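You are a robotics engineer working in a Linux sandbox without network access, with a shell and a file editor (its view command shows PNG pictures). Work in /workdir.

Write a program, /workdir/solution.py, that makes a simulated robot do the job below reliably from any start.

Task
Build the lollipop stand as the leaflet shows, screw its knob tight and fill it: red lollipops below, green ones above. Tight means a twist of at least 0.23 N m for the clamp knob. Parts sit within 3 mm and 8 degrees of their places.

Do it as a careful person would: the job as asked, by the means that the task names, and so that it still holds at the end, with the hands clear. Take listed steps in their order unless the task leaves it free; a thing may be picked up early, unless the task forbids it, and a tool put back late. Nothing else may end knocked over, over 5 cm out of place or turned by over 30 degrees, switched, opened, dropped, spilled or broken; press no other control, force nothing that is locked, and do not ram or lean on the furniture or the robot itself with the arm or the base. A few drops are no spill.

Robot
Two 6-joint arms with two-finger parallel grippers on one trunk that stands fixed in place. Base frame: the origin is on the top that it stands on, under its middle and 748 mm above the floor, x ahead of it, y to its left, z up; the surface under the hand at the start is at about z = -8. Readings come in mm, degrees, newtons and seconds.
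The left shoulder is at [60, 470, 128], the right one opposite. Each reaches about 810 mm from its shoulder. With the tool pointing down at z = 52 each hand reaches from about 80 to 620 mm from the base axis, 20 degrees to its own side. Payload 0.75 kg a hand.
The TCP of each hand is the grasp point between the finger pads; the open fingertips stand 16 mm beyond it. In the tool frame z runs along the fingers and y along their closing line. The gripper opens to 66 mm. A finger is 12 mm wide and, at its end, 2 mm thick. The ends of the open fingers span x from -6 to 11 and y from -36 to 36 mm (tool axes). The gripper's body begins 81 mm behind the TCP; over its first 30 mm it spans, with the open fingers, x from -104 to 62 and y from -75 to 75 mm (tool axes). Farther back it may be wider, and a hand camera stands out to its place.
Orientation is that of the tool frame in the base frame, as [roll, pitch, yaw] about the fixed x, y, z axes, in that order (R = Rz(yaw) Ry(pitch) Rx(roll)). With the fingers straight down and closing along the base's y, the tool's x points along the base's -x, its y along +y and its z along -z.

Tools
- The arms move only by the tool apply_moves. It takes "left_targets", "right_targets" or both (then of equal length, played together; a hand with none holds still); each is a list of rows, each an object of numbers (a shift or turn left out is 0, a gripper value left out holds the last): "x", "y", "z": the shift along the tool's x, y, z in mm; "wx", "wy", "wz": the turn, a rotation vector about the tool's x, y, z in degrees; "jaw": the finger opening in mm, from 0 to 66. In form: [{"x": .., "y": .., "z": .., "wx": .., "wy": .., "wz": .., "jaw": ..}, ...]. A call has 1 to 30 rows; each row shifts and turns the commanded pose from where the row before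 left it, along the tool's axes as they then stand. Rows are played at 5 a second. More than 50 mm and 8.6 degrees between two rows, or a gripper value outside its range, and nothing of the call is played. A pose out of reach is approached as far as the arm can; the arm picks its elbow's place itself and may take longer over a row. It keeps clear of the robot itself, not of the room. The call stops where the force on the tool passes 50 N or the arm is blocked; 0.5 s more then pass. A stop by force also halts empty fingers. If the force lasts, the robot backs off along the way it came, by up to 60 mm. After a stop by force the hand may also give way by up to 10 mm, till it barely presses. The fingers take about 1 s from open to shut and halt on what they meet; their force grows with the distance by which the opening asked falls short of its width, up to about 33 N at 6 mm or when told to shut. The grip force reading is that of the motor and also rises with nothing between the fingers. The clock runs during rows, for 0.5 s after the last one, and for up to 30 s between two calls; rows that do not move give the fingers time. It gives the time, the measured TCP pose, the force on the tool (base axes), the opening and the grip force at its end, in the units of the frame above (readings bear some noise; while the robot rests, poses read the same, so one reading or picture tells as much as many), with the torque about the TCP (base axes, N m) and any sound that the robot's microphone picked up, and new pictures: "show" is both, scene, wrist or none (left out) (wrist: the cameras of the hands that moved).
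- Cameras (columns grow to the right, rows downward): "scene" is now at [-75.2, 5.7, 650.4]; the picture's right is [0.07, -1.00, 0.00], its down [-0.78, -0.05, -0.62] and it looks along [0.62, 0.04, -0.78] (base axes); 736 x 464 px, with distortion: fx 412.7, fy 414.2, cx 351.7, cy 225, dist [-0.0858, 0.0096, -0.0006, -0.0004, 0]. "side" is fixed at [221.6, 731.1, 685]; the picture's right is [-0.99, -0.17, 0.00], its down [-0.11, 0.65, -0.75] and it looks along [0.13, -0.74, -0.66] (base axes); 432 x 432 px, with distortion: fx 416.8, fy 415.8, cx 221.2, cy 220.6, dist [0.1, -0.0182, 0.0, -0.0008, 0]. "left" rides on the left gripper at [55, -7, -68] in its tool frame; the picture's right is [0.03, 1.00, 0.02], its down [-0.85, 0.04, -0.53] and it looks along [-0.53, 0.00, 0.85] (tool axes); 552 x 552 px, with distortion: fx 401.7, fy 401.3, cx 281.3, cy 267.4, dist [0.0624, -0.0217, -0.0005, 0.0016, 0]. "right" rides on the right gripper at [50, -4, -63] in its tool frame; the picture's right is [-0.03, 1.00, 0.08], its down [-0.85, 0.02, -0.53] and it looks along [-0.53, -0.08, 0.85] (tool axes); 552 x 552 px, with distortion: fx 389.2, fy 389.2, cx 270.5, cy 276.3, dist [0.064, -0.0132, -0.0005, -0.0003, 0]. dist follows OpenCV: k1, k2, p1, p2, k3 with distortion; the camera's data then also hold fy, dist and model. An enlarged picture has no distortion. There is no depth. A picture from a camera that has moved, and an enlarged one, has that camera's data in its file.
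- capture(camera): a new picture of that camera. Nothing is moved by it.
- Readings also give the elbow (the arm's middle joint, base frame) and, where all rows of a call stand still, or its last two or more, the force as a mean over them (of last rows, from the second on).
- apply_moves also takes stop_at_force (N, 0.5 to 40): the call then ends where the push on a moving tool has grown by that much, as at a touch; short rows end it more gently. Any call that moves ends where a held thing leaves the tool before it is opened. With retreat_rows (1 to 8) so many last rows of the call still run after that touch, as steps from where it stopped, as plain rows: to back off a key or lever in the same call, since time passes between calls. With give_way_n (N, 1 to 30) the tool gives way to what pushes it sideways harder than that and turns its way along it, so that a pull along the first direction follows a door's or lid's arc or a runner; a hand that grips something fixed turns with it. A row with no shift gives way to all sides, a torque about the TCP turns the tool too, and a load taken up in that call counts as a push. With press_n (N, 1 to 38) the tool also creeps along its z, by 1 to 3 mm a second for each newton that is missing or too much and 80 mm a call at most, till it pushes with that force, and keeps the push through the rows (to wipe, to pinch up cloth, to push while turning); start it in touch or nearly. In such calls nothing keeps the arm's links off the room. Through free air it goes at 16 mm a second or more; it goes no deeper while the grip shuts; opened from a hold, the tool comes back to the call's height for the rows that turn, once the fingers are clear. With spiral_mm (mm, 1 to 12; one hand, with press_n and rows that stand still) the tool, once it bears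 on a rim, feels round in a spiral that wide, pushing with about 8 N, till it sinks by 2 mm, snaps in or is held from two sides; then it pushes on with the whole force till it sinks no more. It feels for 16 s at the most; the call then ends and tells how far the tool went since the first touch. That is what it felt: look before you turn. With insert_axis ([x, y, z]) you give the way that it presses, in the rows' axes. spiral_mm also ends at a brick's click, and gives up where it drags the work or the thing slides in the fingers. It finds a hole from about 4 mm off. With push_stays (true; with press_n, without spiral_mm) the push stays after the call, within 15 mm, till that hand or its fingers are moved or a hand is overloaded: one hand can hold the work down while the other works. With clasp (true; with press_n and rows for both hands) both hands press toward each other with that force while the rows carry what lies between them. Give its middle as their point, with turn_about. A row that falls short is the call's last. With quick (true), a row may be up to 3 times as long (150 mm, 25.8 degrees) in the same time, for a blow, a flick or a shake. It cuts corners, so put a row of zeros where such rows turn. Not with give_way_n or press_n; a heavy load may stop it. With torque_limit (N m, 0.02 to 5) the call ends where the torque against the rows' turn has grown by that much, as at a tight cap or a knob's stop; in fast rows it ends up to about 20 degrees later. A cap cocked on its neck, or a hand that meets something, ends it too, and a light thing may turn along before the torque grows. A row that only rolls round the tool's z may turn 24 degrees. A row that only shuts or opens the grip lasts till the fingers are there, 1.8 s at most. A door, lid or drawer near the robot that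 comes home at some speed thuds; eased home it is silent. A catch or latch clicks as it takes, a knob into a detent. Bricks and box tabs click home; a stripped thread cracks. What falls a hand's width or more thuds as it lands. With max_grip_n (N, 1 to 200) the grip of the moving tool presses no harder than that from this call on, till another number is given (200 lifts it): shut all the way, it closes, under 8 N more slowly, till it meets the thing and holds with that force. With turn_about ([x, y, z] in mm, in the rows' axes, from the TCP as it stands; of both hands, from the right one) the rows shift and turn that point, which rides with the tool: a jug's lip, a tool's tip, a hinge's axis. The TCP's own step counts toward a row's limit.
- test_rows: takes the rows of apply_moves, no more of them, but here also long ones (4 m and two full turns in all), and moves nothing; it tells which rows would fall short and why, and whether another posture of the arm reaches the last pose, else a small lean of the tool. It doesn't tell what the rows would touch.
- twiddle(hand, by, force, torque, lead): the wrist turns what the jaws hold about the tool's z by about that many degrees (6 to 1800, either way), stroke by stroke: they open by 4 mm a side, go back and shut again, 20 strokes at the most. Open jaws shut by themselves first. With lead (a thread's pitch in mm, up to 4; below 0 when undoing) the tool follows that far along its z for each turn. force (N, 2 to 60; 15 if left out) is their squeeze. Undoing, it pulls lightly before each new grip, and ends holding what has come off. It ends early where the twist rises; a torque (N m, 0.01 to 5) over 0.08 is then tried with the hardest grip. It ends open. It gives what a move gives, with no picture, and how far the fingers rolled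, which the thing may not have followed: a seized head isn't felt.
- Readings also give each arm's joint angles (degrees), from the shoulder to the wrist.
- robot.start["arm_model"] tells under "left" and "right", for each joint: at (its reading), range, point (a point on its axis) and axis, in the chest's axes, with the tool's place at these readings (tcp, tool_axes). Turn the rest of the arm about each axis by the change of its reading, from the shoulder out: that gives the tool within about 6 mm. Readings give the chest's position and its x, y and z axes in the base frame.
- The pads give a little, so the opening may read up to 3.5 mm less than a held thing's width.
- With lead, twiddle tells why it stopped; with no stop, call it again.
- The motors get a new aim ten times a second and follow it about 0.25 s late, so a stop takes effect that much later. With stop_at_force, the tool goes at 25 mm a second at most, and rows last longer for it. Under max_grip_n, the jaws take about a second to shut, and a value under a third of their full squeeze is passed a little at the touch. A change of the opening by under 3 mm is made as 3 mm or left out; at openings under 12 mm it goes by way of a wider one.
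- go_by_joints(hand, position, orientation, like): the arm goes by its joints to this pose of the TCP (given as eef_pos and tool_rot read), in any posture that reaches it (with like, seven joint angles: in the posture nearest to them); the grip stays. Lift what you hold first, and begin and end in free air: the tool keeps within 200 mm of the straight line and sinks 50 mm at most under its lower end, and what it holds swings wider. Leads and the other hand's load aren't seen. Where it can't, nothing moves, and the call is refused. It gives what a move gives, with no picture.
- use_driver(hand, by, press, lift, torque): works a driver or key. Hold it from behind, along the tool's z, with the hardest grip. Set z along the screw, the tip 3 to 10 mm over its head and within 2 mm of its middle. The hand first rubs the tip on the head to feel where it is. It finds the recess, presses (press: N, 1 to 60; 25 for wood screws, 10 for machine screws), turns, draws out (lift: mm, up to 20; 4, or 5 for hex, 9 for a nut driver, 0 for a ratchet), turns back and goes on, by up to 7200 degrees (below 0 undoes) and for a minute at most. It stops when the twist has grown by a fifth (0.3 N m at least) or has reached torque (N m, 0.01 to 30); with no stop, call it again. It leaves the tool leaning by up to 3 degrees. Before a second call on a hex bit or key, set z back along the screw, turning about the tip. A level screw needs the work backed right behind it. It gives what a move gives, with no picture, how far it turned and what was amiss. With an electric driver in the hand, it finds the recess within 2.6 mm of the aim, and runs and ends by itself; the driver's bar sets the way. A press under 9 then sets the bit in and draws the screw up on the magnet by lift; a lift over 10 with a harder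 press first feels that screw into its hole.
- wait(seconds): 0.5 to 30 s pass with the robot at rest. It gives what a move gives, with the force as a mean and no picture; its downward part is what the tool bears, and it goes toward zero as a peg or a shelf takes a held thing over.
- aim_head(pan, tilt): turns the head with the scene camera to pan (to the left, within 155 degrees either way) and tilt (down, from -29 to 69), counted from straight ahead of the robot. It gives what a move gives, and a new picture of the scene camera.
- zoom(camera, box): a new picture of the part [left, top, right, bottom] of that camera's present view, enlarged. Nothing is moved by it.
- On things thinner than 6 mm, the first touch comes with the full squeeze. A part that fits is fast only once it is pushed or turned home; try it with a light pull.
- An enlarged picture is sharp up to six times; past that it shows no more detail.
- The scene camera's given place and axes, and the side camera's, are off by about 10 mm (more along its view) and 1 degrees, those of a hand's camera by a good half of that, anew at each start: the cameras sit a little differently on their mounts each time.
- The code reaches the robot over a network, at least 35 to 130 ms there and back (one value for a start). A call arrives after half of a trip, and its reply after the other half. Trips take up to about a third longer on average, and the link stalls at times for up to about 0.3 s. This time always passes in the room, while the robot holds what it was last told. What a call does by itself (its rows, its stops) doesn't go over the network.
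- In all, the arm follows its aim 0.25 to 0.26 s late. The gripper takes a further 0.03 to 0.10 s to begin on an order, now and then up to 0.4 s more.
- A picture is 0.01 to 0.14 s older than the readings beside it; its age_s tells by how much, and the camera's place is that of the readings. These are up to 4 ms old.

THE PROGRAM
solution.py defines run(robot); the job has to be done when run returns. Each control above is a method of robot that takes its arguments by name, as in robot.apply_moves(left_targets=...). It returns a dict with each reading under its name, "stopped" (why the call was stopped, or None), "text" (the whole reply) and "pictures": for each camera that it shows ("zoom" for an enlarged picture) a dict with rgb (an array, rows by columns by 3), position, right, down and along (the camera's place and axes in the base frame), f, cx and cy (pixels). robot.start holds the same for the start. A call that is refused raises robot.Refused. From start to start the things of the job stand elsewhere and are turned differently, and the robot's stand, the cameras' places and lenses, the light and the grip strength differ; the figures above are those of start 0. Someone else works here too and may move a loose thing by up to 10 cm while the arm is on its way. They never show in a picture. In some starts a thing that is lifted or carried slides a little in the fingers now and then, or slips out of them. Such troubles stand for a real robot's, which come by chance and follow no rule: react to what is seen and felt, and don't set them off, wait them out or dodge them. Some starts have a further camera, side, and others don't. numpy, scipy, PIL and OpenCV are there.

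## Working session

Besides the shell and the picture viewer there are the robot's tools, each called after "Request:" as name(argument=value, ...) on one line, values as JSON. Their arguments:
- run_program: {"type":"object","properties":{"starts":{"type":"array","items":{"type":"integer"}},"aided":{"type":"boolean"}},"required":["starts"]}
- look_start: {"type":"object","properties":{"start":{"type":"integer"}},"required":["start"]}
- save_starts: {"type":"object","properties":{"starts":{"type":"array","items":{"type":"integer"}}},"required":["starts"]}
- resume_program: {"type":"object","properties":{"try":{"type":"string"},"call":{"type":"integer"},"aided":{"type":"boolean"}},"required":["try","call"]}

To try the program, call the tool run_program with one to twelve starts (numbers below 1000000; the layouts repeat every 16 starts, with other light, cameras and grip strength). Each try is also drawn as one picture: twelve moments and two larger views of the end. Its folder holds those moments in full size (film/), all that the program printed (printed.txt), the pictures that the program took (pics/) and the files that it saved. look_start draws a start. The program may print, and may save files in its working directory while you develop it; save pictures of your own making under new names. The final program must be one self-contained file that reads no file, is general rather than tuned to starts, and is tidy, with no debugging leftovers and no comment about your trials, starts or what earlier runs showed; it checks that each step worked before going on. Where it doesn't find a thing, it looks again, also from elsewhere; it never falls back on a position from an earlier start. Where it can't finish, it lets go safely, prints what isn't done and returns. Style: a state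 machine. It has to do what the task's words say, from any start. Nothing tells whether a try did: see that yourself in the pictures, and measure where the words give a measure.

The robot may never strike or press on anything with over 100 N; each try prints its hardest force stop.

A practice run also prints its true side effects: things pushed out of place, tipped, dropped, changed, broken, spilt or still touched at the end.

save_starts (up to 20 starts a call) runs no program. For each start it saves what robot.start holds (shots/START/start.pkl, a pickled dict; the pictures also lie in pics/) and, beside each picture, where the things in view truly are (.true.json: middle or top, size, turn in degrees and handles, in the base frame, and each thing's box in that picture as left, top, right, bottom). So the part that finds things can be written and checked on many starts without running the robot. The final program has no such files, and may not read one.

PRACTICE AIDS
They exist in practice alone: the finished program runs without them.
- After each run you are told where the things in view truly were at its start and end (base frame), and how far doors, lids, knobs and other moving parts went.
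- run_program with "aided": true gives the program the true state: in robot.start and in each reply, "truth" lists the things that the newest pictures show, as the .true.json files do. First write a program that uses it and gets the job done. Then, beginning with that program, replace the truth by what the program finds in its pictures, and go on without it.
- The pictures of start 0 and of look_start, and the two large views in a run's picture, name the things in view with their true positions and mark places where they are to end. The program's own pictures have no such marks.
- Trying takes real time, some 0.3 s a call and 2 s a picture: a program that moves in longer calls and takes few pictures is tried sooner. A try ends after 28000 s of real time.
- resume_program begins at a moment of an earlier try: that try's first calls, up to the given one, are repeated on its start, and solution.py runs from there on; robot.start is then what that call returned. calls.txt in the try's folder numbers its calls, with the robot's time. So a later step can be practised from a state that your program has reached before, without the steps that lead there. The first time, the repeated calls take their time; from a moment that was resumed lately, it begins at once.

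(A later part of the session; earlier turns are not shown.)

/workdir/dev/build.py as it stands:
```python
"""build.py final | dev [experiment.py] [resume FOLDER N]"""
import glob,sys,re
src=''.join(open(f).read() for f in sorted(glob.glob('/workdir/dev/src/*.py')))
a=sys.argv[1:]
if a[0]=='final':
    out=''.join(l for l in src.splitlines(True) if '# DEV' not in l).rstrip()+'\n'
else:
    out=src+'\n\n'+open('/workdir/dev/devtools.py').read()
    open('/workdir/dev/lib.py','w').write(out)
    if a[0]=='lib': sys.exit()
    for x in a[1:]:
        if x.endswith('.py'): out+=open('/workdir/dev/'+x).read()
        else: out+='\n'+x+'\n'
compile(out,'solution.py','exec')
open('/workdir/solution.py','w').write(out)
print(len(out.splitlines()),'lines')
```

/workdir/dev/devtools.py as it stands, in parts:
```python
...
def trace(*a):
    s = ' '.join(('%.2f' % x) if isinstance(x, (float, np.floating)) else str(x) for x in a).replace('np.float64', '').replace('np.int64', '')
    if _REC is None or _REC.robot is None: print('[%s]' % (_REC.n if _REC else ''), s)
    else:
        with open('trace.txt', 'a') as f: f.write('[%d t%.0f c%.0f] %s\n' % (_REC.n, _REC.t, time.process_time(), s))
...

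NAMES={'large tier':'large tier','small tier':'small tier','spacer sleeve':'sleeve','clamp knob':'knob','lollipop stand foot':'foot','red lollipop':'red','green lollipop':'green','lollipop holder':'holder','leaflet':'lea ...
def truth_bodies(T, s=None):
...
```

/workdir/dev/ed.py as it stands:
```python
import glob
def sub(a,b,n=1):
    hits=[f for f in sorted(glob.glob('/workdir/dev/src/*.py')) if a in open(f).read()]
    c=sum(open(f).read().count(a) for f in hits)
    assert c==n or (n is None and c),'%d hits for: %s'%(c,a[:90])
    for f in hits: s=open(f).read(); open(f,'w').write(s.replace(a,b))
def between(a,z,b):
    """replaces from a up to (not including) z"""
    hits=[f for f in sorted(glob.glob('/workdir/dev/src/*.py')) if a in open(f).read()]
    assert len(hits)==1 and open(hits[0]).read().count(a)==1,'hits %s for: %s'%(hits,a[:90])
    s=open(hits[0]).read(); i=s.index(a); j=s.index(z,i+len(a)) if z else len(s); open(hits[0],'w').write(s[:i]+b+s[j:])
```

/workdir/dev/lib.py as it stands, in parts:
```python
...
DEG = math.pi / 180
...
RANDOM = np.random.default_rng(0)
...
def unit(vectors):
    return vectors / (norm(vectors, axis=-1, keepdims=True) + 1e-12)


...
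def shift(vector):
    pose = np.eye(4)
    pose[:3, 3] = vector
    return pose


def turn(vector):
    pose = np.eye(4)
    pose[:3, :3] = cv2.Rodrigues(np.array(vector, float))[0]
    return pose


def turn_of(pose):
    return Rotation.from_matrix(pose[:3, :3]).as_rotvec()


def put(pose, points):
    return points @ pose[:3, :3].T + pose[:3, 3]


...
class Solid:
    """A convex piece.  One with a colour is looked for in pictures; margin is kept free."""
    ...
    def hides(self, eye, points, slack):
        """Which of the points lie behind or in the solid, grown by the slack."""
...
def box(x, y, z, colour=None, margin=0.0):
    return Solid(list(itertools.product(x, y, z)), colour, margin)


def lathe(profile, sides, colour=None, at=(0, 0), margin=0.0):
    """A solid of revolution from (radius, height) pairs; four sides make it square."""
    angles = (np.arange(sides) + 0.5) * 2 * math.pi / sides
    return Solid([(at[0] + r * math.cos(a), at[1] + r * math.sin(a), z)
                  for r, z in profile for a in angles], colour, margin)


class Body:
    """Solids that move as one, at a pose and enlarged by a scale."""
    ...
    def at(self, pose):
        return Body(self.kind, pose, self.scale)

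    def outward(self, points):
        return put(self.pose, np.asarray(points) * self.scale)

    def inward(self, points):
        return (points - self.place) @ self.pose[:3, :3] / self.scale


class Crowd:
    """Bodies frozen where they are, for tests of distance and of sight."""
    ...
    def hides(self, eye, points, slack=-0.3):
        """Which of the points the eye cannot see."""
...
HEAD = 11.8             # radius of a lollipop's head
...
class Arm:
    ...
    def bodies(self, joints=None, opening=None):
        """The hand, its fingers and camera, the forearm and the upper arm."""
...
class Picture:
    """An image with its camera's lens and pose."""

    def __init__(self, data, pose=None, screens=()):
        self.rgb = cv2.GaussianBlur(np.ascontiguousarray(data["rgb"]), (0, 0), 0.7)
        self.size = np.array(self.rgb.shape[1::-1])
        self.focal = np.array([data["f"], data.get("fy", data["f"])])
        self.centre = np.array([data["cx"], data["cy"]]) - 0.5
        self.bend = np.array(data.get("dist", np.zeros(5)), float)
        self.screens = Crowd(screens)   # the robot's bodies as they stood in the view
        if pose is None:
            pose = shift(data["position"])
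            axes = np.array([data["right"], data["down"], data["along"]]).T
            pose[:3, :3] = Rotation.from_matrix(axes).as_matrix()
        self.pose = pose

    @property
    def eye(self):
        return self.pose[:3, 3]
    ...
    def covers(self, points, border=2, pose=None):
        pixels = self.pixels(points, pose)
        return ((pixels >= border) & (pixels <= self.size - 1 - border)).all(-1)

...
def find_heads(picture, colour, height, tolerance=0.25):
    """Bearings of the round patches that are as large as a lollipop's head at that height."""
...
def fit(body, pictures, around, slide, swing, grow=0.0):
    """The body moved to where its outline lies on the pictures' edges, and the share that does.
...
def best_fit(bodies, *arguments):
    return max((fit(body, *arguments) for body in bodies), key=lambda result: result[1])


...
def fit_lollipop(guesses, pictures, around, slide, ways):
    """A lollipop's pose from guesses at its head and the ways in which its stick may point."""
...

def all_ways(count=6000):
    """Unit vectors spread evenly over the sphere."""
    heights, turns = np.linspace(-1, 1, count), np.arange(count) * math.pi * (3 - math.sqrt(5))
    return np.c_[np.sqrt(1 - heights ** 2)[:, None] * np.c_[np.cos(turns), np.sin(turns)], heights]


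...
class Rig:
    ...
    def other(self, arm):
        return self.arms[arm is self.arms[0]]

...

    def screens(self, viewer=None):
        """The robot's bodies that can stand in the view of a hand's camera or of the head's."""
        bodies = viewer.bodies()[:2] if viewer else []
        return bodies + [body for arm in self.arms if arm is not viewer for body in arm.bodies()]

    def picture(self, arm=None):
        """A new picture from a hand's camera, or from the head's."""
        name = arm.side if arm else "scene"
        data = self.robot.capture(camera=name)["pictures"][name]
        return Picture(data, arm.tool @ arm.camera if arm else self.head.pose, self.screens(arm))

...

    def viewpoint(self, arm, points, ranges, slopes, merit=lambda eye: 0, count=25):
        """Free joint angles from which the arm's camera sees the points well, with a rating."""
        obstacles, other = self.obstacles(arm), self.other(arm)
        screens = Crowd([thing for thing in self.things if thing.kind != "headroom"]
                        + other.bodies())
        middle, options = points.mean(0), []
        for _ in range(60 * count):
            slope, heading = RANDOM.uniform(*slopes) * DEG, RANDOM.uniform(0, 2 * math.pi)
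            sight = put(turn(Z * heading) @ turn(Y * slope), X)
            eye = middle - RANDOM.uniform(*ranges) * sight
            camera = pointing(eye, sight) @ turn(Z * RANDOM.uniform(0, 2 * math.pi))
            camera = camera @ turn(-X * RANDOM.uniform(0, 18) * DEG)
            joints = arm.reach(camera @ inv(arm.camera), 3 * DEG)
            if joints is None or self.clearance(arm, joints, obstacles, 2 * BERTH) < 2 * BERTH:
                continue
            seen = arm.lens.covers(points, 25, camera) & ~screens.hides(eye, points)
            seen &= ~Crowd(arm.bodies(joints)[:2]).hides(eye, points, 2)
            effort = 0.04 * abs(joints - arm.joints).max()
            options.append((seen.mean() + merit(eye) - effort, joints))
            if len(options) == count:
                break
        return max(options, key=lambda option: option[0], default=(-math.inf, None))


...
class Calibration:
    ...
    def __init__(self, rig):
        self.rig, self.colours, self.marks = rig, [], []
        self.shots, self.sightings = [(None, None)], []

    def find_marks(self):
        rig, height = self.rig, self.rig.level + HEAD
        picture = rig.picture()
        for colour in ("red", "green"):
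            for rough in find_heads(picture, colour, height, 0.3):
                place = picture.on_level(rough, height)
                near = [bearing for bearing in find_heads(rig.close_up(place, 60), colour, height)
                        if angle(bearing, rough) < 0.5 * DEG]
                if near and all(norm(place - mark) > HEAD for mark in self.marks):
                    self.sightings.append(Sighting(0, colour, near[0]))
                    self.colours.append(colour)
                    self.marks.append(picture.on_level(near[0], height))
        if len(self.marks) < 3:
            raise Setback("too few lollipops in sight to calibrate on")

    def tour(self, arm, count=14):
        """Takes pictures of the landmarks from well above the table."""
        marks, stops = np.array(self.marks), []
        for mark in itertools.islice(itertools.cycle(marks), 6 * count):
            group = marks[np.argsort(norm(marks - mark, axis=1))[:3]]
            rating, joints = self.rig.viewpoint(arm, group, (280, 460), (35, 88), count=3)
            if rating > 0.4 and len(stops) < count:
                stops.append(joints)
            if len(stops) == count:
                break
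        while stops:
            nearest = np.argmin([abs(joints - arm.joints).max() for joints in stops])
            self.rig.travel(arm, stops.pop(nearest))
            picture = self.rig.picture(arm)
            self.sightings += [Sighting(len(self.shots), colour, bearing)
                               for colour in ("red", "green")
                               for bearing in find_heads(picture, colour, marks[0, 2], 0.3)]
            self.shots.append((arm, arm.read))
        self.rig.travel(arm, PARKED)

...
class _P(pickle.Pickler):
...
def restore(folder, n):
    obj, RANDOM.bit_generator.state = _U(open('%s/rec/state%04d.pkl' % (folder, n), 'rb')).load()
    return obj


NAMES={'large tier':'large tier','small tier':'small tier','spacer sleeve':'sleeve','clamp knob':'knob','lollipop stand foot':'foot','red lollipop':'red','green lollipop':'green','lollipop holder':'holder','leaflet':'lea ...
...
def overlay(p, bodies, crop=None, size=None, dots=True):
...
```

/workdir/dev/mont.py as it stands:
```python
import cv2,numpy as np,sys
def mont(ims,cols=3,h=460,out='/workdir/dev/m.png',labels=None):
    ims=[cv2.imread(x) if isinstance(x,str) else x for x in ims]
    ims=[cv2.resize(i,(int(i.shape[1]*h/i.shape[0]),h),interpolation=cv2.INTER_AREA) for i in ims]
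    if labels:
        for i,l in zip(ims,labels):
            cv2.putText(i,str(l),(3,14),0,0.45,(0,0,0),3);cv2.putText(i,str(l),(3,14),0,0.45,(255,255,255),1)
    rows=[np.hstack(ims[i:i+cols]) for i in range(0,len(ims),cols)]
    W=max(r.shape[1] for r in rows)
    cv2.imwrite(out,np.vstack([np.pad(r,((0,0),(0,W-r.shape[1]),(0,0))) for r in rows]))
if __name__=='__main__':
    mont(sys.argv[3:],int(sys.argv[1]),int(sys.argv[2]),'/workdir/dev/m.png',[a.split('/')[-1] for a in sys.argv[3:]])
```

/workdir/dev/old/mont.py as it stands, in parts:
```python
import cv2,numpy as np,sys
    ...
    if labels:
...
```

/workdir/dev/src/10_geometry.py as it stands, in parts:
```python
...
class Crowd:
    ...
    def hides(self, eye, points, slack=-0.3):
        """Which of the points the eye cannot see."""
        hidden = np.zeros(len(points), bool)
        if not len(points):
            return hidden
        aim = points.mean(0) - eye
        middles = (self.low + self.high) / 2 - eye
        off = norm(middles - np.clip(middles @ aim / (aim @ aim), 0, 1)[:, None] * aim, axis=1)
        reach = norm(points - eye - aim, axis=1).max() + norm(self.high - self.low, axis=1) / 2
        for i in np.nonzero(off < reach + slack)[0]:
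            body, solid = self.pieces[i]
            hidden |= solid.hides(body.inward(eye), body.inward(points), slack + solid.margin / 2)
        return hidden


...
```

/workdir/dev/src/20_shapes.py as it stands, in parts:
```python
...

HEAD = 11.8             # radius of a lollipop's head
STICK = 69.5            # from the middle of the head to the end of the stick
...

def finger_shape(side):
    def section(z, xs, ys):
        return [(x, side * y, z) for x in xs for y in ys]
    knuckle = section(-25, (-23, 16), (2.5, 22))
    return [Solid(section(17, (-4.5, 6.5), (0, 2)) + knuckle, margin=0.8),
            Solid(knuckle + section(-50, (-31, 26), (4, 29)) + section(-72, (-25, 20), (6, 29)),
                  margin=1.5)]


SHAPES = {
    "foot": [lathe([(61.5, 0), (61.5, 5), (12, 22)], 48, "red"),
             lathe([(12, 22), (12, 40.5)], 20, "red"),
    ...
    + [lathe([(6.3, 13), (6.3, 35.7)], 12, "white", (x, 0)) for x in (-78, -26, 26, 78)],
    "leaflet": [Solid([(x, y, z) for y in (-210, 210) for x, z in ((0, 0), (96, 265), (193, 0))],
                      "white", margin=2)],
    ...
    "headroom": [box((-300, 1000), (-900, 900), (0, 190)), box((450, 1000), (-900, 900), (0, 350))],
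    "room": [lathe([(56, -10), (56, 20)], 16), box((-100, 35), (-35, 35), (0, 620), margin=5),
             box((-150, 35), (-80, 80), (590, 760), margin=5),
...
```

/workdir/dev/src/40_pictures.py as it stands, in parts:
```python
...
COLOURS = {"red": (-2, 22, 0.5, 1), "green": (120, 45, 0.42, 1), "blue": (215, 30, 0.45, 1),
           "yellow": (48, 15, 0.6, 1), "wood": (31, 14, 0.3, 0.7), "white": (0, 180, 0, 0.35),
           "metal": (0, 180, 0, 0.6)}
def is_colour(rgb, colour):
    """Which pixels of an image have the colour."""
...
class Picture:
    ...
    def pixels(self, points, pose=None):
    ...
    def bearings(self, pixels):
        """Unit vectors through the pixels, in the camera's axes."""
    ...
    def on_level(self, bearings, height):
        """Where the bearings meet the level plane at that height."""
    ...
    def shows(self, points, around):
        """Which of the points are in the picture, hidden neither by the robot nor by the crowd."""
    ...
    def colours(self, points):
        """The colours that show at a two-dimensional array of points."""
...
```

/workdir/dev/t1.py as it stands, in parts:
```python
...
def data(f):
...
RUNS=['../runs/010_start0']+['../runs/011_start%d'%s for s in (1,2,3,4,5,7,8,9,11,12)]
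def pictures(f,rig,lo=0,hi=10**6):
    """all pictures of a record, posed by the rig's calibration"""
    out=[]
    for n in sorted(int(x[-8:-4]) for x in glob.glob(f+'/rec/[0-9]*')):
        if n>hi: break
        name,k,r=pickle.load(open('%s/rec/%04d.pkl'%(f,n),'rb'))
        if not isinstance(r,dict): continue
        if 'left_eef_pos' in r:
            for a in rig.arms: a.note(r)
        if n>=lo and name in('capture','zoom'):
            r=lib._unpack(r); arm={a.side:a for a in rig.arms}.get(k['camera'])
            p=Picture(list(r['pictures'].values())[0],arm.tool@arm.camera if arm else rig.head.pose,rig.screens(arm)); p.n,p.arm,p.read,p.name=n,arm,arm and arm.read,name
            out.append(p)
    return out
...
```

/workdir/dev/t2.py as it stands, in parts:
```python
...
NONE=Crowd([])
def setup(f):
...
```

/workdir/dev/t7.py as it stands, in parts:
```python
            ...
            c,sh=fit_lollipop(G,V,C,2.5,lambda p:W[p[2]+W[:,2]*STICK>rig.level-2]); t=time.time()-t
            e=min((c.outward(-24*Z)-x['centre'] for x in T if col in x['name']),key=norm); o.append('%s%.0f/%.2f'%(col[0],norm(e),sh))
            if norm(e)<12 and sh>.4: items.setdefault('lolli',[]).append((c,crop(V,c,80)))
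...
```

```bash
cd /workdir/dev && python3 - <<'E'
from ed import *
between('HEAD = 11.8 ','def finger_shape','''HEAD = 12.0             # radius of a lollipop's head
STICK = 69.5            # from the middle of the head to the end of the stick
DISC = 4.3              # thickness of a tier's disc
HUB = 26.8              # height of a tier's hub, and of the knob
SOCKET = 25.5           # height of a socket's mouth over the tier's underside
COLLAR = 38.6           # height of the foot's collar, on which the large tier rests
SLEEVE = 40.6           # height of the sleeve
POST = 148.0            # height of the foot with its post and stud
SOCKETS = {"large tier": [63.4 * unit(x * X + y * Y) for x in (-1, 1) for y in (-1, 1)],
           "small tier": [35.4 * way for way in (X, Y, -X, -Y)]}


def hole(radius, height, sides, at=(0, 0)):
    """The dark mouth of a hole, which shows in pictures but takes up no room."""
    return lathe([(radius, height - 0.05), (radius, height + 0.05)], sides, "hole", at)


def tier_shape(kind, radius, colour):
    solids = [lathe([(radius, 0), (radius, DISC)], 48, colour),
              lathe([(15.1, DISC), (15.1, HUB)], 24, colour), hole(8.5, HUB, 4), hole(8.5, 0, 4)]
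    for place in SOCKETS[kind]:
        solids += [lathe([(6.2, DISC), (6.2, SOCKET)], 14, colour, place),
                   hole(4.3, SOCKET, 10, place)]
    return solids


def lollipop_shape(colour):
    return [lathe([(4.7, 11.4), (10, 7), (HEAD, 0), (10.5, -6.2), (2.3, -15)], 14, colour),
            lathe([(2.3, -15), (5.4, -21)], 8, colour),
            lathe([(1.7, -STICK), (1.7, -21)], 10, "white")]


def head_shape(colour):
    arc = np.arange(12, 180, 26) * DEG
    return [lathe(1.02 * HEAD * np.c_[np.sin(arc), np.cos(arc)], 14, colour)]


''')
between('''    "foot": [lathe''','''    "leaflet"''','''    "foot": [lathe([(61.5, 0), (61.5, 9.5), (12.8, 21.5)], 48, "red"),
             lathe([(12.8, 21.5), (12.8, COLLAR)], 20, "red"),
             lathe([(8.1, COLLAR), (8.1, 126), (4.6, 130.5)], 4, "metal"),
             lathe([(3.7, 130.5), (3.7, POST - 1)], 10, "metal")],
    "large tier": tier_shape("large tier", 75.0, "yellow"),
    "small tier": tier_shape("small tier", 45.0, "blue"),
    "sleeve": [lathe([(13.5, 0), (13.5, SLEEVE)], 24, "white"),
               hole(8.8, 0, 16), hole(8.8, SLEEVE, 16)],
    "knob": [lathe([(14.8, 0), (14.8, 21.7), (11.8, HUB)], 24, "black"), hole(4.2, 0, 10)],
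    "red": lollipop_shape("red"),
    "green": lollipop_shape("green"),
    "red head": head_shape("red"),
    "green head": head_shape("green"),
    "holder": [box((-101, 101), (-21, 21), (0, 13), "wood")]
    + [lathe([(6.6, 13), (6.6, 35.7)], 12, "white", (x, 0)) for x in (-81, -27, 27, 81)],
''')
sub("height = self.rig, self.rig.level + HEAD","height = self.rig, self.rig.level + HEAD",1) if 0 else 0
E
cat > src/70_survey.py <<'E'
# ---------------------------------------------------------------- what lies on the table

LOLLIPOPS = ("red", "green")

# How a thing shows from above: its colour, the half length and radius of that patch, and the
# height on its axis of the patch's middle.  Then the ways it can rest: how far it is tipped, and
# which headings to try, in degrees.
Look = namedtuple("Look", "colour length radius middle rests")
LOOKS = {
    "foot": Look("red", 0, 61, 9, {0: [0]}),
    "large tier": Look("yellow", 0, 75, 4, {0: range(0, 90, 10), 180: [0, 30, 60]}),
    "small tier": Look("blue", 0, 45, 5, {0: range(0, 90, 15), 180: [0, 30, 60]}),
    "holder": Look("wood", 82, 22, 7, {0: [0], 90: [0, 180]}),
    "knob": Look("dark", 0, 17, 13, {0: [0], 180: [0], 90: range(0, 360, 30)}),
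    "sleeve": Look("odd", 0, 17, 22, {0: [0], 90: range(0, 180, 22)}),
}
CELL = 2.5
GRID = np.stack(np.meshgrid(np.arange(-60, 740, CELL), np.arange(-640, 640, CELL), [0]), -1)[:, :, 0]


def colour_map(picture, colour, height, known):
    """Where the colour shows on a level plane, leaving out what the known bodies cover."""
    rgb = picture.colours(GRID + height * Z) + 5
    covered = np.zeros(picture.size[::-1], np.uint8)
    for corners in known.corners + picture.screens.corners:
        outline = cv2.convexHull(picture.pixels(corners).round().astype(np.int32))
        cv2.fillConvexPoly(covered, outline, 1)
    covered = cv2.remap(covered, picture.pixels(GRID + height * Z).astype(np.float32), None,
                        cv2.INTER_NEAREST, borderValue=1)
    free = cv2.dilate(covered, np.ones((3, 3))) == 0
    if colour in ("red", "yellow", "blue"):
        return is_colour(rgb, colour) & free
    plain = is_colour(rgb, "metal") & free
    if not plain.any():
        return plain
    balanced = 128 * rgb / np.median(rgb[plain], axis=0)
    if colour == "wood":
        return is_colour(balanced, "wood") & free
    smooth = np.where(plain[..., None], np.minimum(balanced, 255), 128).astype(np.uint8)
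    contrast = np.log(balanced / (cv2.medianBlur(smooth, 27) + 1))
    if colour == "dark":
        return (contrast.mean(2) < -0.45) & plain
    return np.minimum(norm(contrast, axis=2) / 0.3, 1) * plain


def patches(shown, look, count):
    """The poses on the grid at which the map looks most like the thing's patch."""
    half = math.ceil((look.length + 1.6 * look.radius) / CELL)
    x, y = np.meshgrid(*[np.arange(-half, half + 1) * CELL] * 2)
    headings = np.arange(0, 180, 6 if look.length else 180) * DEG
    matches = []
    for heading in headings:
        c, s = math.cos(heading), math.sin(heading)
        out = np.hypot(np.maximum(abs(c * x + s * y) - look.length, 0), c * y - s * x) / look.radius
        inside, ring = out < 1, (out > 1.15) & (out < 1.6)
        kernel = inside / inside.sum() - ring / ring.sum()
        matches.append(cv2.filter2D(shown.astype(np.float32), -1, kernel))
    best, which = np.max(matches, 0), np.argmax(matches, 0)
    for _ in range(count):
        cell = np.unravel_index(best.argmax(), best.shape)
        if best[cell] < 0.15:
            return
        trace("patch", look.colour, GRID[cell], best[cell]) if VERBOSE else 0  # DEV
        yield shift(GRID[cell]) @ turn(Z * headings[which[cell]])
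        best[norm(GRID - GRID[cell], axis=2) < look.length + 1.5 * look.radius] = 0


def resting(body, level):
    """The body lowered or raised till it rests on the table."""
    return body.at(shift(Z * (level - Crowd([body]).low[:, 2].min())) @ body.pose)


def spot(kind, picture, known, level, scale, count=4):
    """Bodies of the kind that fit the picture, with the share that fits, the best first."""
    look, found = LOOKS[kind], []
    height = level + look.middle
    for patch in patches(colour_map(picture, look.colour, height, known), look, count):
        bearing = picture.bearings(picture.pixels(patch[:3, 3] + height * Z))
        guesses = []
        for tip, headings in look.rests.items():
            for heading in headings:
                pose = patch @ turn(Z * heading * DEG) @ turn(X * tip * DEG)
                body = resting(Body(kind, pose, scale), level)
                middle = body.outward(look.middle * Z)
                guesses.append(body.at(shift(picture.on_level(bearing, middle[2]) - middle) @ body.pose))
        found.append(guesses)
    return found


E
echo "VERBOSE=False" >> devtools.py; sed -i 's/"wood": (31, 14, 0.3, 0.7)/"wood": (31, 18, 0.2, 0.7)/' src/40_pictures.py
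python3 build.py lib; cat > t9.py <<'E'
from t2 import *
for f in RUNS:
    rig,P,T,B,ns=setup(f); PA=pictures(f,rig,1,ns[0]); S=[p for p in P if p.name=='capture' and not p.arm][0]; o=[]
    L=[b for b in B if b.kind=='leaflet']; t=time.time()
    G=[Body('leaflet',shift([x,y,rig.level])@turn(Z*a*DEG)) for x in range(460,680,40) for y in range(-240,250,60) for a in(-15,0,15)]
    R=sorted((fit(g,[S],NONE,(15,20,0),(0,0,5),0.03) for g in G),key=lambda r:-r[1])[:10]; t1=time.time()-t
    pts=R[0][0].outward([[0,y,0] for y in(-210,-100,0,100,210)]+[[30,y,80] for y in(-210,210)])
    V=sorted((p for p in PA if p.arm),key=lambda p:-p.shows(pts,NONE).sum())[:6]
    R2=[fit(g,[S]+V,NONE,(6,10,0),(0,0,1),0.03) for g,_ in R]; k=np.argmax([r[1] for r in R2]); c=R2[k][0]
    print(f[-2:],np.array([r[1] for r in R2]),k,c.place,(put(inv(L[0].pose),c.place),round(turn_of(c.pose@inv(L[0].pose))[2]/DEG,1),round(c.scale/L[0].scale,3)) if L else '','%.1f %.1f'%(t1,time.time()-t))
E
export OMP_NUM_THREADS=1; python3 t9.py | sed 's/np.float64//g;s/array//'
```

```text
t0 [0. 0. 0. 0. 0. 0. 0. 0. 0. 0.] 0 [ 460.   -240.     -8.47] (([ -27.21, -413.15,    0.  ]), (-6.0), 1.019) 0.1 0.1
t1 [0. 0. 0. 0. 0. 0. 0. 0. 0. 0.] 0 [ 460.   -240.     -6.86]  0.1 0.1
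t2 [0. 0. 0. 0. 0. 0. 0. 0. 0. 0.] 0 [ 460.   -240.     -1.94] (([-106.37, -101.26,    0.  ]), (-29.0), 1.061) 0.1 0.1
t3 [0. 0. 0. 0. 0. 0. 0. 0. 0. 0.] 0 [ 460.   -240.     -5.47] (([ -62.95, -286.93,    0.  ]), (-19.0), 1.055) 0.1 0.1
t4 [0. 0. 0. 0. 0. 0. 0. 0. 0. 0.] 0 [ 460.   -240.     -4.25] (([ -91.88, -166.39,    0.  ]), (-22.0), 0.929) 0.1 0.1
t5 [0. 0. 0. 0. 0. 0. 0. 0. 0. 0.] 0 [ 460.   -240.     -3.83] (([ -61.31, -355.79,    0.  ]), (-10.0), 0.925) 0.1 0.1
t7 [0. 0. 0. 0. 0. 0. 0. 0. 0. 0.] 0 [ 460.   -240.     -4.52] (([-132.78, -362.92,    0.  ]), (-24.0), 0.957) 0.1 0.1
t8 [0. 0. 0. 0. 0. 0. 0. 0. 0. 0.] 0 [ 460.   -240.     -5.55] (([-114.38, -194.  ,    0.  ]), (-15.0), 0.931) 0.1 0.1
t9 [0. 0. 0. 0. 0. 0. 0. 0. 0. 0.] 0 [ 460.   -240.     -2.08] (([-109.12, -163.  ,    0.  ]), (-15.0), 0.986) 0.1 0.1
11 [0. 0. 0. 0. 0. 0. 0. 0. 0. 0.] 0 [ 460.   -240.     -6.27] (([-168.41, -253.47,    0.  ]), (-24.0), 1.055) 0.1 0.1
12 [0. 0. 0. 0. 0. 0. 0. 0. 0. 0.] 0 [ 460.   -240.     -6.04] (([ -91.75, -347.58,    0.  ]), (-12.0), 0.952) 0.1 0.1
```

```bash
cd /workdir/dev && sed -i 's|slack + solid.margin / 2)|slack)|' src/10_geometry.py && python3 build.py lib; export OMP_NUM_THREADS=1; python3 t9.py | sed 's/np.float64//g;s/array//'
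```

```text
t0 [0.33 0.34 0.34 0.34 0.33 0.34 0.34 0.27 0.26 0.28] 1 [554.95 153.83  -8.47] (([ 4.97, -9.32,  0.  ]), (-0.2), (0.968)) 1.0 1.4
t1 [0.31 0.33 0.3  0.33 0.25 0.27 0.22 0.27 0.23 0.14] 3 [560.27  29.77  -6.86]  1.2 1.5
t2 [0.33 0.33 0.33 0.33 0.33 0.33 0.18 0.22 0.1  0.31] 2 [ 540.88 -118.43   -1.94] (([ 1.51, -2.87,  0.  ]), (0.1), (1.027)) 1.1 1.6
t3 [0.4  0.42 0.39 0.43 0.43 0.21 0.21 0.37 0.21 0.32] 4 [510.    44.96  -5.47] (([ 6.81, -6.15,  0.  ]), (-0.5), (0.973)) 1.1 1.5
t4 [0.49 0.49 0.49 0.5  0.49 0.5  0.51 0.21 0.5  0.5 ] 6 [535.91 -46.99  -4.25] (([ 6.98, 15.93,  0.  ]), (0.6), (0.934)) 1.1 1.4
t5 [0.46 0.46 0.45 0.46 0.47 0.45 0.45 0.46 0.45 0.41] 4 [555.24 109.58  -3.83] (([3.1 , 0.76, 0.  ]), (0.6), (0.979)) 1.1 1.4
t7 [0.37 0.38 0.38 0.37 0.38 0.38 0.17 0.33 0.38 0.17] 5 [532.72 140.32  -4.52] (([-1.46,  1.34,  0.  ]), (0.2), (0.974)) 1.4 1.7
t8 [0.51 0.5  0.51 0.5  0.51 0.51 0.51 0.51 0.51 0.35] 8 [578.33 -43.15  -5.55] (([3.95, 2.85, 0.  ]), (0.5), (0.961)) 1.1 1.5
t9 [0.42 0.42 0.42 0.43 0.42 0.31 0.21 0.3  0.25 0.3 ] 3 [573.43 -80.83  -2.08] (([ 4.31, -3.83,  0.  ]), (0.3), (1.002)) 1.2 1.5
11 [0.32 0.33 0.37 0.31 0.34 0.35 0.31 0.27 0.3  0.26] 2 [590.04  31.    -6.27] (([ 2.42, -6.14,  0.  ]), (-0.8), (0.997)) 1.1 1.5
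12 [0.52 0.51 0.54 0.53 0.52 0.53 0.52 0.52 0.19 0.19] 2 [571.42  92.12  -6.04] (([  2.14, -10.09,   0.  ]), (0.1), (0.977)) 1.3 1.7
```

```bash
cd /workdir/dev && sed -e 's/^for f in RUNS:/ims=[]\nfor f in RUNS[3:5]:/' t9.py > t9b.py && cat >> t9b.py <<'E'
    ims+=[overlay(p,[c],(c.outward([0,y,20]),70),400) for p,y in ((S,200),(S,-200),(V[0],200),(V[0],-200))]
mont(ims,4,400)
E
export OMP_NUM_THREADS=1; python3 t9b.py >/dev/null
```

```text
(no output)
```

View /workdir/dev/m.png

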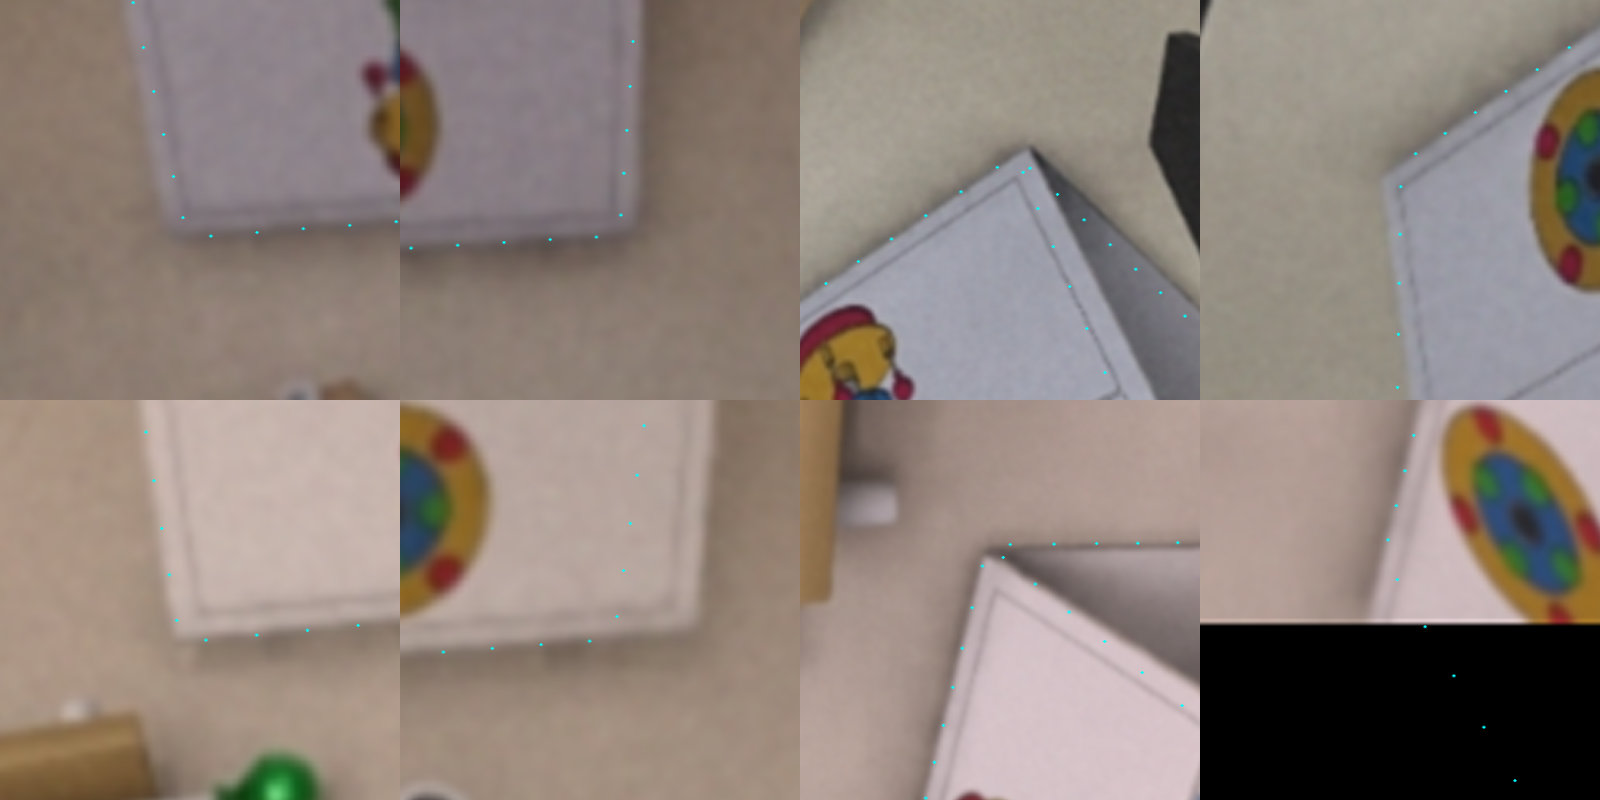

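```bash
cd /workdir/dev && python3 - <<'E'
from ed import *
between('''def spot(kind''','','''def guesses_at(kind, patch, picture, level, scale):
    """The ways in which a thing could rest so as to make that patch in the picture."""
    look = LOOKS[kind]
    bearing = picture.bearings(picture.pixels(patch[:3, 3] + (level + look.middle) * Z))
    for tip, headings in look.rests.items():
        for heading in headings:
            pose = patch @ turn(Z * heading * DEG) @ turn(X * tip * DEG)
            body = resting(Body(kind, pose, scale), level)
            middle = body.outward(look.middle * Z)
            yield body.at(shift(picture.on_level(bearing, middle[2]) - middle) @ body.pose)


def extent(body):
    """The middle and the radius of a ball round the body."""
    corners = np.vstack(Crowd([body]).corners)
    middle = (corners.min(0) + corners.max(0)) / 2
    return middle, norm(corners - middle, axis=1).max()


def landmarks(body, count=16):
    """A few points on the upper side of the body, to be kept in view."""
    eye = body.place + 900 * Z + X
    points = np.vstack([solid.outline(body.inward(eye))[0] for solid in body.solids])
    return body.outward(points[np.linspace(0, len(points) - 1, count).astype(int)]) + 2 * Z


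class Survey:
    """Keeps rig.things true to what the cameras see.  Those in stand are built in."""

    def __init__(self, rig):
        self.rig, self.stand, self.scale = rig, [], None
        self.before = None      # the head's picture at the last survey
        self.phantoms = []      # finds that a closer look did not bear out

    def loose(self, *kinds):
        return [thing for thing in self.rig.things if thing.kind in kinds and thing not in self.stand]

    def built(self, kind):
        return [thing for thing in self.stand if thing.kind == kind]

    def around(self, *but):
        return Crowd([thing for thing in self.rig.things if thing not in but])

    def forget(self, thing):
        for group in (self.rig.things, self.stand):
            if thing in group:
                group.remove(thing)

    def find_leaflet(self, album):
        """Finds the leaflet's card in the head's picture, then each of its ends in the hands'."""
        picture, nothing = self.rig.picture(), Crowd([])
        poses = [shift([x, y, self.rig.level]) @ turn(Z * heading * DEG) for x in range(440, 700, 40)
                 for y in range(-300, 301, 60) for heading in (-15, 0, 15)]
        fits = sorted((fit(Body("leaflet", pose), [picture], nothing, (15, 20, 0), 5 * Z, 0.03)
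                       for pose in poses), key=lambda result: -result[1])
        pictures = [picture]
        for end in (-210, 210):
            edge = fits[0][0].outward([(0.36 * z, end, z) for z in (0, 30, 60, 90, 120)])
            pictures += sorted(album, key=lambda seen: -seen.shows(edge, nothing).sum())[:3]
        card, _ = best_fit([card for card, _ in fits[:8]], pictures, nothing, (5, 8, 0), Z, 0.02)
        for end in (-1, 1, -1):
            cards = [Body("leaflet", card.pose @ shift(Y * end * more / 2), card.scale + more / 420)
                     for more in range(-56, 57, 8)]
            card, share = best_fit(cards, pictures, nothing, (1, 1.5, 0), 0.3 * Z, 0.005)
        trace("leaflet", card.place, card.scale, share)  # DEV
        card.scale *= 1.04
        self.rig.things.append(card)

    def find(self, kind, picture, level, count=1):
        """The best fit of a thing that rests at that level, or None."""
        rig, look, around = self.rig, LOOKS[kind], self.around()
        shown = colour_map(picture, look.colour, level + look.middle, Crowd(rig.things + rig.room[1:]))
        grow, best = 0 if self.scale else 0.05, (None, look.enough)
        for patch in patches(shown, look, count):
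            if self.is_phantom(kind, patch[:3, 3]):
                continue
            middle = patch[:3, 3] + (level + look.middle) * Z
            close = [rig.close_up(middle, look.length + look.radius + 35, picture.arm)]
            guesses = guesses_at(kind, patch, picture, level, self.scale or 1)
            body, _ = best_fit(guesses, close, around, (4, 4, 0), 5 * Z, grow)
            result = fit(body, close, around, (1, 1, 0.5), 2 * Z, grow / 5)
            trace("find", kind, result[0].place, result[0].axis, result[0].scale, result[1])  # DEV
            best = max(best, result, key=lambda result: result[1])
            if best[1] > 2 * look.enough:
                break
        return best[0]

    def add_parts(self, picture, kinds):
        for kind in kinds:
            for _ in range((2 if kind == "holder" else 1) - len(self.loose(kind) + self.built(kind))):
                body = self.find(kind, picture, self.rig.level, 6 if kind == "sleeve" else 3)
                if body:
                    self.scale = body.scale
                    self.rig.things.append(body)

    def add_lollipops(self, picture):
        rig = self.rig
        height = rig.level + HEAD * self.scale
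        for colour in LOLLIPOPS:
            for bearing in find_heads(picture, colour, height + 10, 0.3):
                heads = [thing.place for thing in rig.things if thing.kind == colour]
                if any(norm(np.cross(put(inv(picture.pose), head), bearing)) < HEAD for head in heads):
                    continue
                places = picture.on_level(bearing, height + np.arange(0, 50, 4)[:, None])
                places = places[~self.around().hides(picture.eye, places + 6 * Z)]
                if not len(places) or self.is_phantom(colour, places[0]):
                    continue
                guess = Body(colour, shift(places[0]), self.scale)
                body, share = fit_lollipop([guess], [rig.close_up(guess.place, 80, picture.arm)],
                                           self.around(), (2, 2, 0.5), self.stick_ways)
                trace("find", colour, body.place, body.axis, share)  # DEV
                if share > 0.25:
                    rig.things.append(body)

    def stick_ways(self, head):
        """The ways in which a stick can point from the head without going into the table."""
        ways = all_ways()
        return ways[head[2] + ways[:, 2] * STICK * self.scale > self.rig.level - 1]

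    def add_all(self, picture):
        self.add_parts(picture, ("large tier", "foot", "small tier"))
        if self.scale:
            self.add_parts(picture, ("holder",))
            self.add_lollipops(picture)
            self.add_parts(picture, ("knob", "sleeve"))

    def update(self):
        """With the arms parked: drops the things that have moved, and finds what is missing."""
        picture = self.rig.picture()
        for thing in self.loose(*LOOKS, *LOLLIPOPS):
            if self.before and has_moved(thing, self.before, picture):
                self.forget(thing)
        self.before = picture
        if self.stand:
            self.follow_stand(picture)
        self.add_all(picture)

    def is_phantom(self, kind, place):
        return any(kind == other.kind and norm((place - other.place)[:2]) < 15 for other in self.phantoms)


def has_moved(thing, before, now):
    """Whether two pictures from one place differ along the thing's outline."""
    points = thing.outward(np.vstack([solid.outline(thing.inward(now.eye))[0] for solid in thing.solids]))
    change = np.log((now.colours(points[None]) + 15) / (before.colours(points[None]) + 15))
    lighting = np.median(np.log((now.rgb[::8, ::8] + 15.0) / (before.rgb[::8, ::8] + 15.0)), axis=(0, 1))
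    return (norm(change - lighting, axis=2) > 0.3).mean() > 0.1


''')
sub('Look = namedtuple("Look", "colour length radius middle rests")','Look = namedtuple("Look", "colour length radius middle enough rests")')
sub(', {0: [0]',', 0.2, {0: [0]',None); sub(', {0: range',', 0.2, {0: range',None)
sub('def all_ways(','@functools.cache\ndef all_ways(')
between('''    def picture(self, arm=None):''','''    def viewpoint''','''    def developed(self, data, arm):
        """A picture just taken by a hand's camera or, with no arm, by the head's."""
        screens = arm.bodies()[:2] if arm else []
        screens += [body for other in self.arms if other is not arm for body in other.bodies()]
        return Picture(data, arm.tool @ arm.camera if arm else self.head.pose, screens, arm)

    def picture(self, arm=None):
        name = arm.side if arm else "scene"
        return self.developed(self.robot.capture(camera=name)["pictures"][name], arm)

    def close_up(self, place, radius, arm=None):
        """A new, enlarged picture of a ball round the place."""
        lens = arm.lens if arm else self.head
        ways = unit(np.array(list(itertools.product((-1, 0, 1), repeat=3))))
        pixels = lens.pixels(place + radius * ways, arm.tool @ arm.camera if arm else None)
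        low = np.clip(pixels.min(0), 0, lens.size - 40).astype(int)
        high = np.clip(pixels.max(0) + 1, low + 40, lens.size).astype(int)
        reply = self.robot.zoom(camera=arm.side if arm else "scene", box=low.tolist() + high.tolist())
        return self.developed(reply["pictures"]["zoom"], arm)

''')
between('''    def screens(self, viewer=None):''','''    def developed''','')
sub("def __init__(self, data, pose=None, screens=()):","def __init__(self, data, pose=None, screens=(), arm=None):")
sub("        self.pose = pose\n\n    @property\n    def eye","        self.pose, self.arm = pose, arm\n\n    @property\n    def eye")
sub("            picture = self.rig.picture(arm)\n","            picture = self.rig.picture(arm)\n            self.album.append(picture)\n")
sub("self.shots, self.sightings = [(None, None)], []","self.shots, self.sightings, self.album = [(None, None)], [], []")
E
sed -i "s/p=Picture(list(r\['pictures'\].values())\[0\],arm.tool@arm.camera if arm else rig.head.pose,rig.screens(arm))/p=rig.developed(list(r['pictures'].values())[0],arm)/" t1.py
python3 build.py lib; cat > t10.py <<'E'
from t2 import *
for f in RUNS:
    rig,P,T,B,ns=setup(f); PA=pictures(f,rig,1); S=[p for p in P if p.name=='capture' and not p.arm][0]; o=[]
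    Zs=[p for p in PA if p.name=='zoom']
    def close(place,r,arm=None):
        pts=place+.7*r*np.array([X,-X,Y,-Y]); z=[p for p in Zs if p.covers(pts).all()]
        o.append('' if z else '~'); return max(z,key=lambda p:p.focal[0]) if z else S
    rig.picture=lambda arm=None:S; rig.close_up=close
    def tr(*a):
        if a[0]=='find':
            k,pl=a[1],a[2]; e=min([norm((pl-31*a[3]*(k in LOLLIPOPS)+17*a[3]*(k=='holder')-t['centre'])[:2]) for t in T if NAMES[t['name']]==k]+[99])
            o[-1]+='%s%.0f/%.2f'%(k[:2],e,a[-1])+('!' if k not in LOLLIPOPS and a[3][2]<.9 else '')
        if a[0]=='leaflet':
            L=[b for b in B if b.kind=='leaflet']
            if L: o.append('leaf %s %.3f'%(put(inv(L[0].pose),a[1])[:2].round(0),a[2]/L[0].scale))
    lib.trace=tr; t=time.time(); s=Survey(rig); s.find_leaflet([p for p in PA if p.arm]); s.update()
    print(f[-2:],'s%.3f'%(s.scale/B[0].scale),*o,'%.1f'%(time.time()-t))
E
export OMP_NUM_THREADS=1; python3 t10.py
```

```text
Traceback (most recent call last):
  File "/workdir/dev/t10.py", line 17, in <module>
    print(f[-2:],'s%.3f'%(s.scale/B[0].scale),*o,'%.1f'%(time.time()-t))
                          ~~~~~~~^~~~~~~~~~~
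TypeError: unsupported operand type(s) for /: 'NoneType' and 'float'
```

```bash
cd /workdir/dev && python3 - <<'E'
from ed import *
sub('''        outline = cv2.convexHull(picture.pixels(corners).round().astype(np.int32))
        cv2.fillConvexPoly(covered, outline, 1)
''','''        if put(inv(picture.pose), corners)[:, 2].min() > 5:
            outline = cv2.convexHull(picture.pixels(corners).round().astype(np.int32))
            cv2.fillConvexPoly(covered, outline, 1)
''')
sub("box((-100, 35), (-35, 35), (0, 620), margin=5),","box((-60, 32), (-32, 32), (0, 250), margin=5),\n             box((-100, 32), (-32, 32), (250, 620), margin=5),")
E
python3 build.py lib; export OMP_NUM_THREADS=1; python3 t10.py
```

```text
Traceback (most recent call last):
  File "/workdir/dev/t10.py", line 17, in <module>
    print(f[-2:],'s%.3f'%(s.scale/B[0].scale),*o,'%.1f'%(time.time()-t))
                          ~~~~~~~^~~~~~~~~~~
TypeError: unsupported operand type(s) for /: 'NoneType' and 'float'
```

```bash
cd /workdir/dev && cat > t11.py <<'E'
from t2 import *
f=RUNS[0]
rig,P,T,B,ns=setup(f); S=[p for p in P if p.name=='capture' and not p.arm][0]
m=colour_map(S,'yellow',0,Crowd(rig.room[1:])); print(m.shape,m.sum(),GRID.shape,[p[:3,3] for p in patches(m,LOOKS['large tier'],3)])
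for c,(b,s) in zip(Crowd(rig.room[1:]).corners+S.screens.corners,Crowd(rig.room[1:]).pieces+S.screens.pieces): print(b.kind,put(inv(S.pose),c)[:,2].min().round(),S.pixels(c).min(0).round(),S.pixels(c).max(0).round())
E
python3 t11.py | head -12
```

```text
(512, 320) 0 (512, 320, 3) []
room 555.0 [319. 351.] [396. 432.]
room 353.0 [323. 320.] [396. 435.]
room 12.0 [-386. -207.] [1353.  856.]
room -134.0 [-1031. -1163.] [1722. 1595.]
room 208.0 [-1031. -1163.] [1722.   57.]
room -326.0 [-1015. -1025.] [ 101. 1595.]
room -335.0 [  608. -1068.] [1706. 1584.]
mount 515.0 [-49. 279.] [141. 491.]
mount 478.0 [-40. 279.] [110. 393.]
mount 510.0 [572. 277.] [764. 490.]
mount 472.0 [604. 277.] [755. 391.]
```

```bash
cd /workdir/dev && python3 - <<'E'
from ed import *
between('''    "room": [''','''             box((790''','''    "room": [lathe([(56, -10), (56, 20)], 16),
             Solid([(x - z / 5, y, z) for x in (-32, 32) for y in (-32, 32) for z in (0, 600)], margin=5),
             box((-200, -60), (-60, 60), (640, 760), margin=50),
''')
E
python3 build.py lib; python3 - <<'E'
from t1 import *
for f in RUNS:
    ns=data(f); rig=restore(f,ns[1]); rig.room[1]=Body('room',np.eye(4))
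    lib._P(open(f+'/rec/state%04d.pkl'%ns[1],'wb')).dump((rig,RANDOM.bit_generator.state))
E
export OMP_NUM_THREADS=1; python3 t10.py
```

```text
t0 s0.998 leaf [ 7. -7.] 0.979 la3/0.76 ~fo4/0.50 sm3/0.69 ~ho5/0.53! ho5/0.78 re3/0.65 re5/0.69 re4/0.72 re5/0.64 gr2/0.66 gr8/0.75 gr3/0.65 gr4/0.65 kn5/0.76 sl87/0.36! sl99/0.32 ~sl99/0.05! ~sl99/0.29! ~sl99/0.39! sl99/0.30 7.1
t1 s0.994 la2/0.75 ~fo99/0.51 sm3/0.68 ~ho5/0.51! ho5/0.78 re4/0.67 re5/0.63 re19/0.25 re3/0.62 re9/0.74 gr5/0.62 gr7/0.64 gr7/0.60 gr6/0.55 kn5/0.77 sl99/0.19! ~sl99/0.49! 6.3
t2 s0.993 leaf [1. 2.] 1.004 la2/0.75 ~fo2/0.61 sm3/0.62 ~ho5/0.51! ho3/0.78 re3/0.52 re35/0.51 re24/0.45 re4/0.47 gr3/0.72 gr2/0.67 gr2/0.68 gr2/0.59 kn3/0.74 sl99/0.17! ~sl99/0.21! sl99/0.13! ~sl99/0.35! ~sl99/0.17 ~sl99/0.09! 7.3
t3 s0.995 leaf [ 7. -5.] 0.971 la7/0.78 ~fo6/0.51 sm4/0.74 ho7/0.82 ~ho5/0.56 re2/0.69 re7/0.62 re11/0.72 re5/0.66 gr4/0.74 gr3/0.65 gr10/0.70 gr3/0.71 kn5/0.77 ~sl99/0.13 ~sl99/0.39! sl4/0.87 6.6
t4 s1.000 leaf [7. 0.] 1.005 la3/0.78 ~fo5/0.59 sm4/0.67 ho3/0.75! ~ho5/0.56 re4/0.66 re5/0.66 re6/0.70 re1/0.66 gr7/0.76 gr5/0.70 gr3/0.65 gr4/0.77 kn5/0.77 sl99/0.32! ~sl32/0.21 sl99/0.27! sl99/0.28! sl99/0.32! ~sl99/0.15! 7.0
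t5 s0.999 leaf [3. 2.] 0.984 la7/0.72 ~fo3/0.53 sm5/0.72 ~ho99/0.59 ho6/0.74! re4/0.66 re4/0.65 re4/0.67 re9/0.67 gr5/0.80 gr5/0.63 gr6/0.56 gr9/0.67 kn2/0.67 sl99/0.19! sl99/0.20 sl99/0.20! ~sl99/0.05! sl2/0.91 6.6
t7 s0.999 leaf [-3. -0.] 0.977 la10/0.73 ~fo7/0.50 sm7/0.72 ~ho9/0.48! ho9/0.77 re5/0.67 re9/0.78 re13/0.61 re10/0.65 gr7/0.61 gr7/0.64 gr4/0.75 gr11/0.63 kn7/0.74 sl99/0.33! sl99/0.19! ~sl99/0.12! sl99/0.15! sl99/0.33! ~sl99/0.05! 7.3
t8 s0.994 leaf [  5. -38.] 1.142 la3/0.74 ~fo4/0.63 sm4/0.71 ho4/0.78 ~ho5/0.55 re6/0.67 re8/0.66 re9/0.56 re4/0.67 gr3/0.52 gr8/0.68 gr6/0.66 gr6/0.60 kn3/0.78 sl99/0.34! ~sl99/0.11! ~sl99/0.16! sl99/0.36! ~sl99/0.45! 7.0
t9 s0.996 leaf [ 4. -2.] 0.991 la2/0.74 ~fo2/0.61 sm3/0.68 ho4/0.62! ~ho3/0.52 re6/0.64 re5/0.67 re5/0.61 ~re99/0.18 re2/0.57 gr4/0.57 gr3/0.60 gr5/0.61 gr2/0.70 ~kn3/0.53 sl99/0.20! ~sl99/0.44! 6.4
11 s0.998 leaf [ 3. -3.] 0.997 la3/0.75 ~fo4/0.48 sm5/0.75 ~ho5/0.53 ~ho4/0.44 re7/0.67 re5/0.69 re8/0.52 re7/0.59 gr16/0.57 gr4/0.58 gr9/0.65 gr10/0.52 kn6/0.78 sl99/0.26! ~sl99/0.17! sl99/0.30! ~sl99/0.42! 7.5
12 s0.998 leaf [  2. -10.] 0.974 la5/0.74 ~fo5/0.52 sm6/0.73 ho6/0.65! ~ho5/0.54 re6/0.63 re23/0.43 re5/0.64 re5/0.65 gr5/0.64 gr5/0.69 gr4/0.67 gr6/0.43 kn7/0.77 ~sl99/0.05! sl99/0.18! sl99/0.29! sl99/0.30! sl99/0.24! ~sl99/0.08! 7.4
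```

```bash
cd /workdir/dev && sed -e 's/^for f in RUNS:/ims=[]\nfor f in (RUNS[0],RUNS[6],RUNS[8]):/' t10.py > t10b.py && cat >> t10b.py <<'E'
    rig.things=[t for t in rig.things if t.kind!='sleeve']
    m=colour_map(S,'odd',rig.level+22,Crowd(rig.things+rig.room[1:])); a=S.colours(GRID+(rig.level+22)*Z)[...,::-1].astype(np.uint8)
    ims+=[np.ascontiguousarray(x.transpose(1,0,2)[::-1,::-1]) for x in (a,np.repeat((m*255).astype(np.uint8)[...,None],3,2))]
mont(ims[::2]+ims[1::2],3,400)
E
export OMP_NUM_THREADS=1; python3 t10b.py >/dev/null
```

```text
(no output)
```

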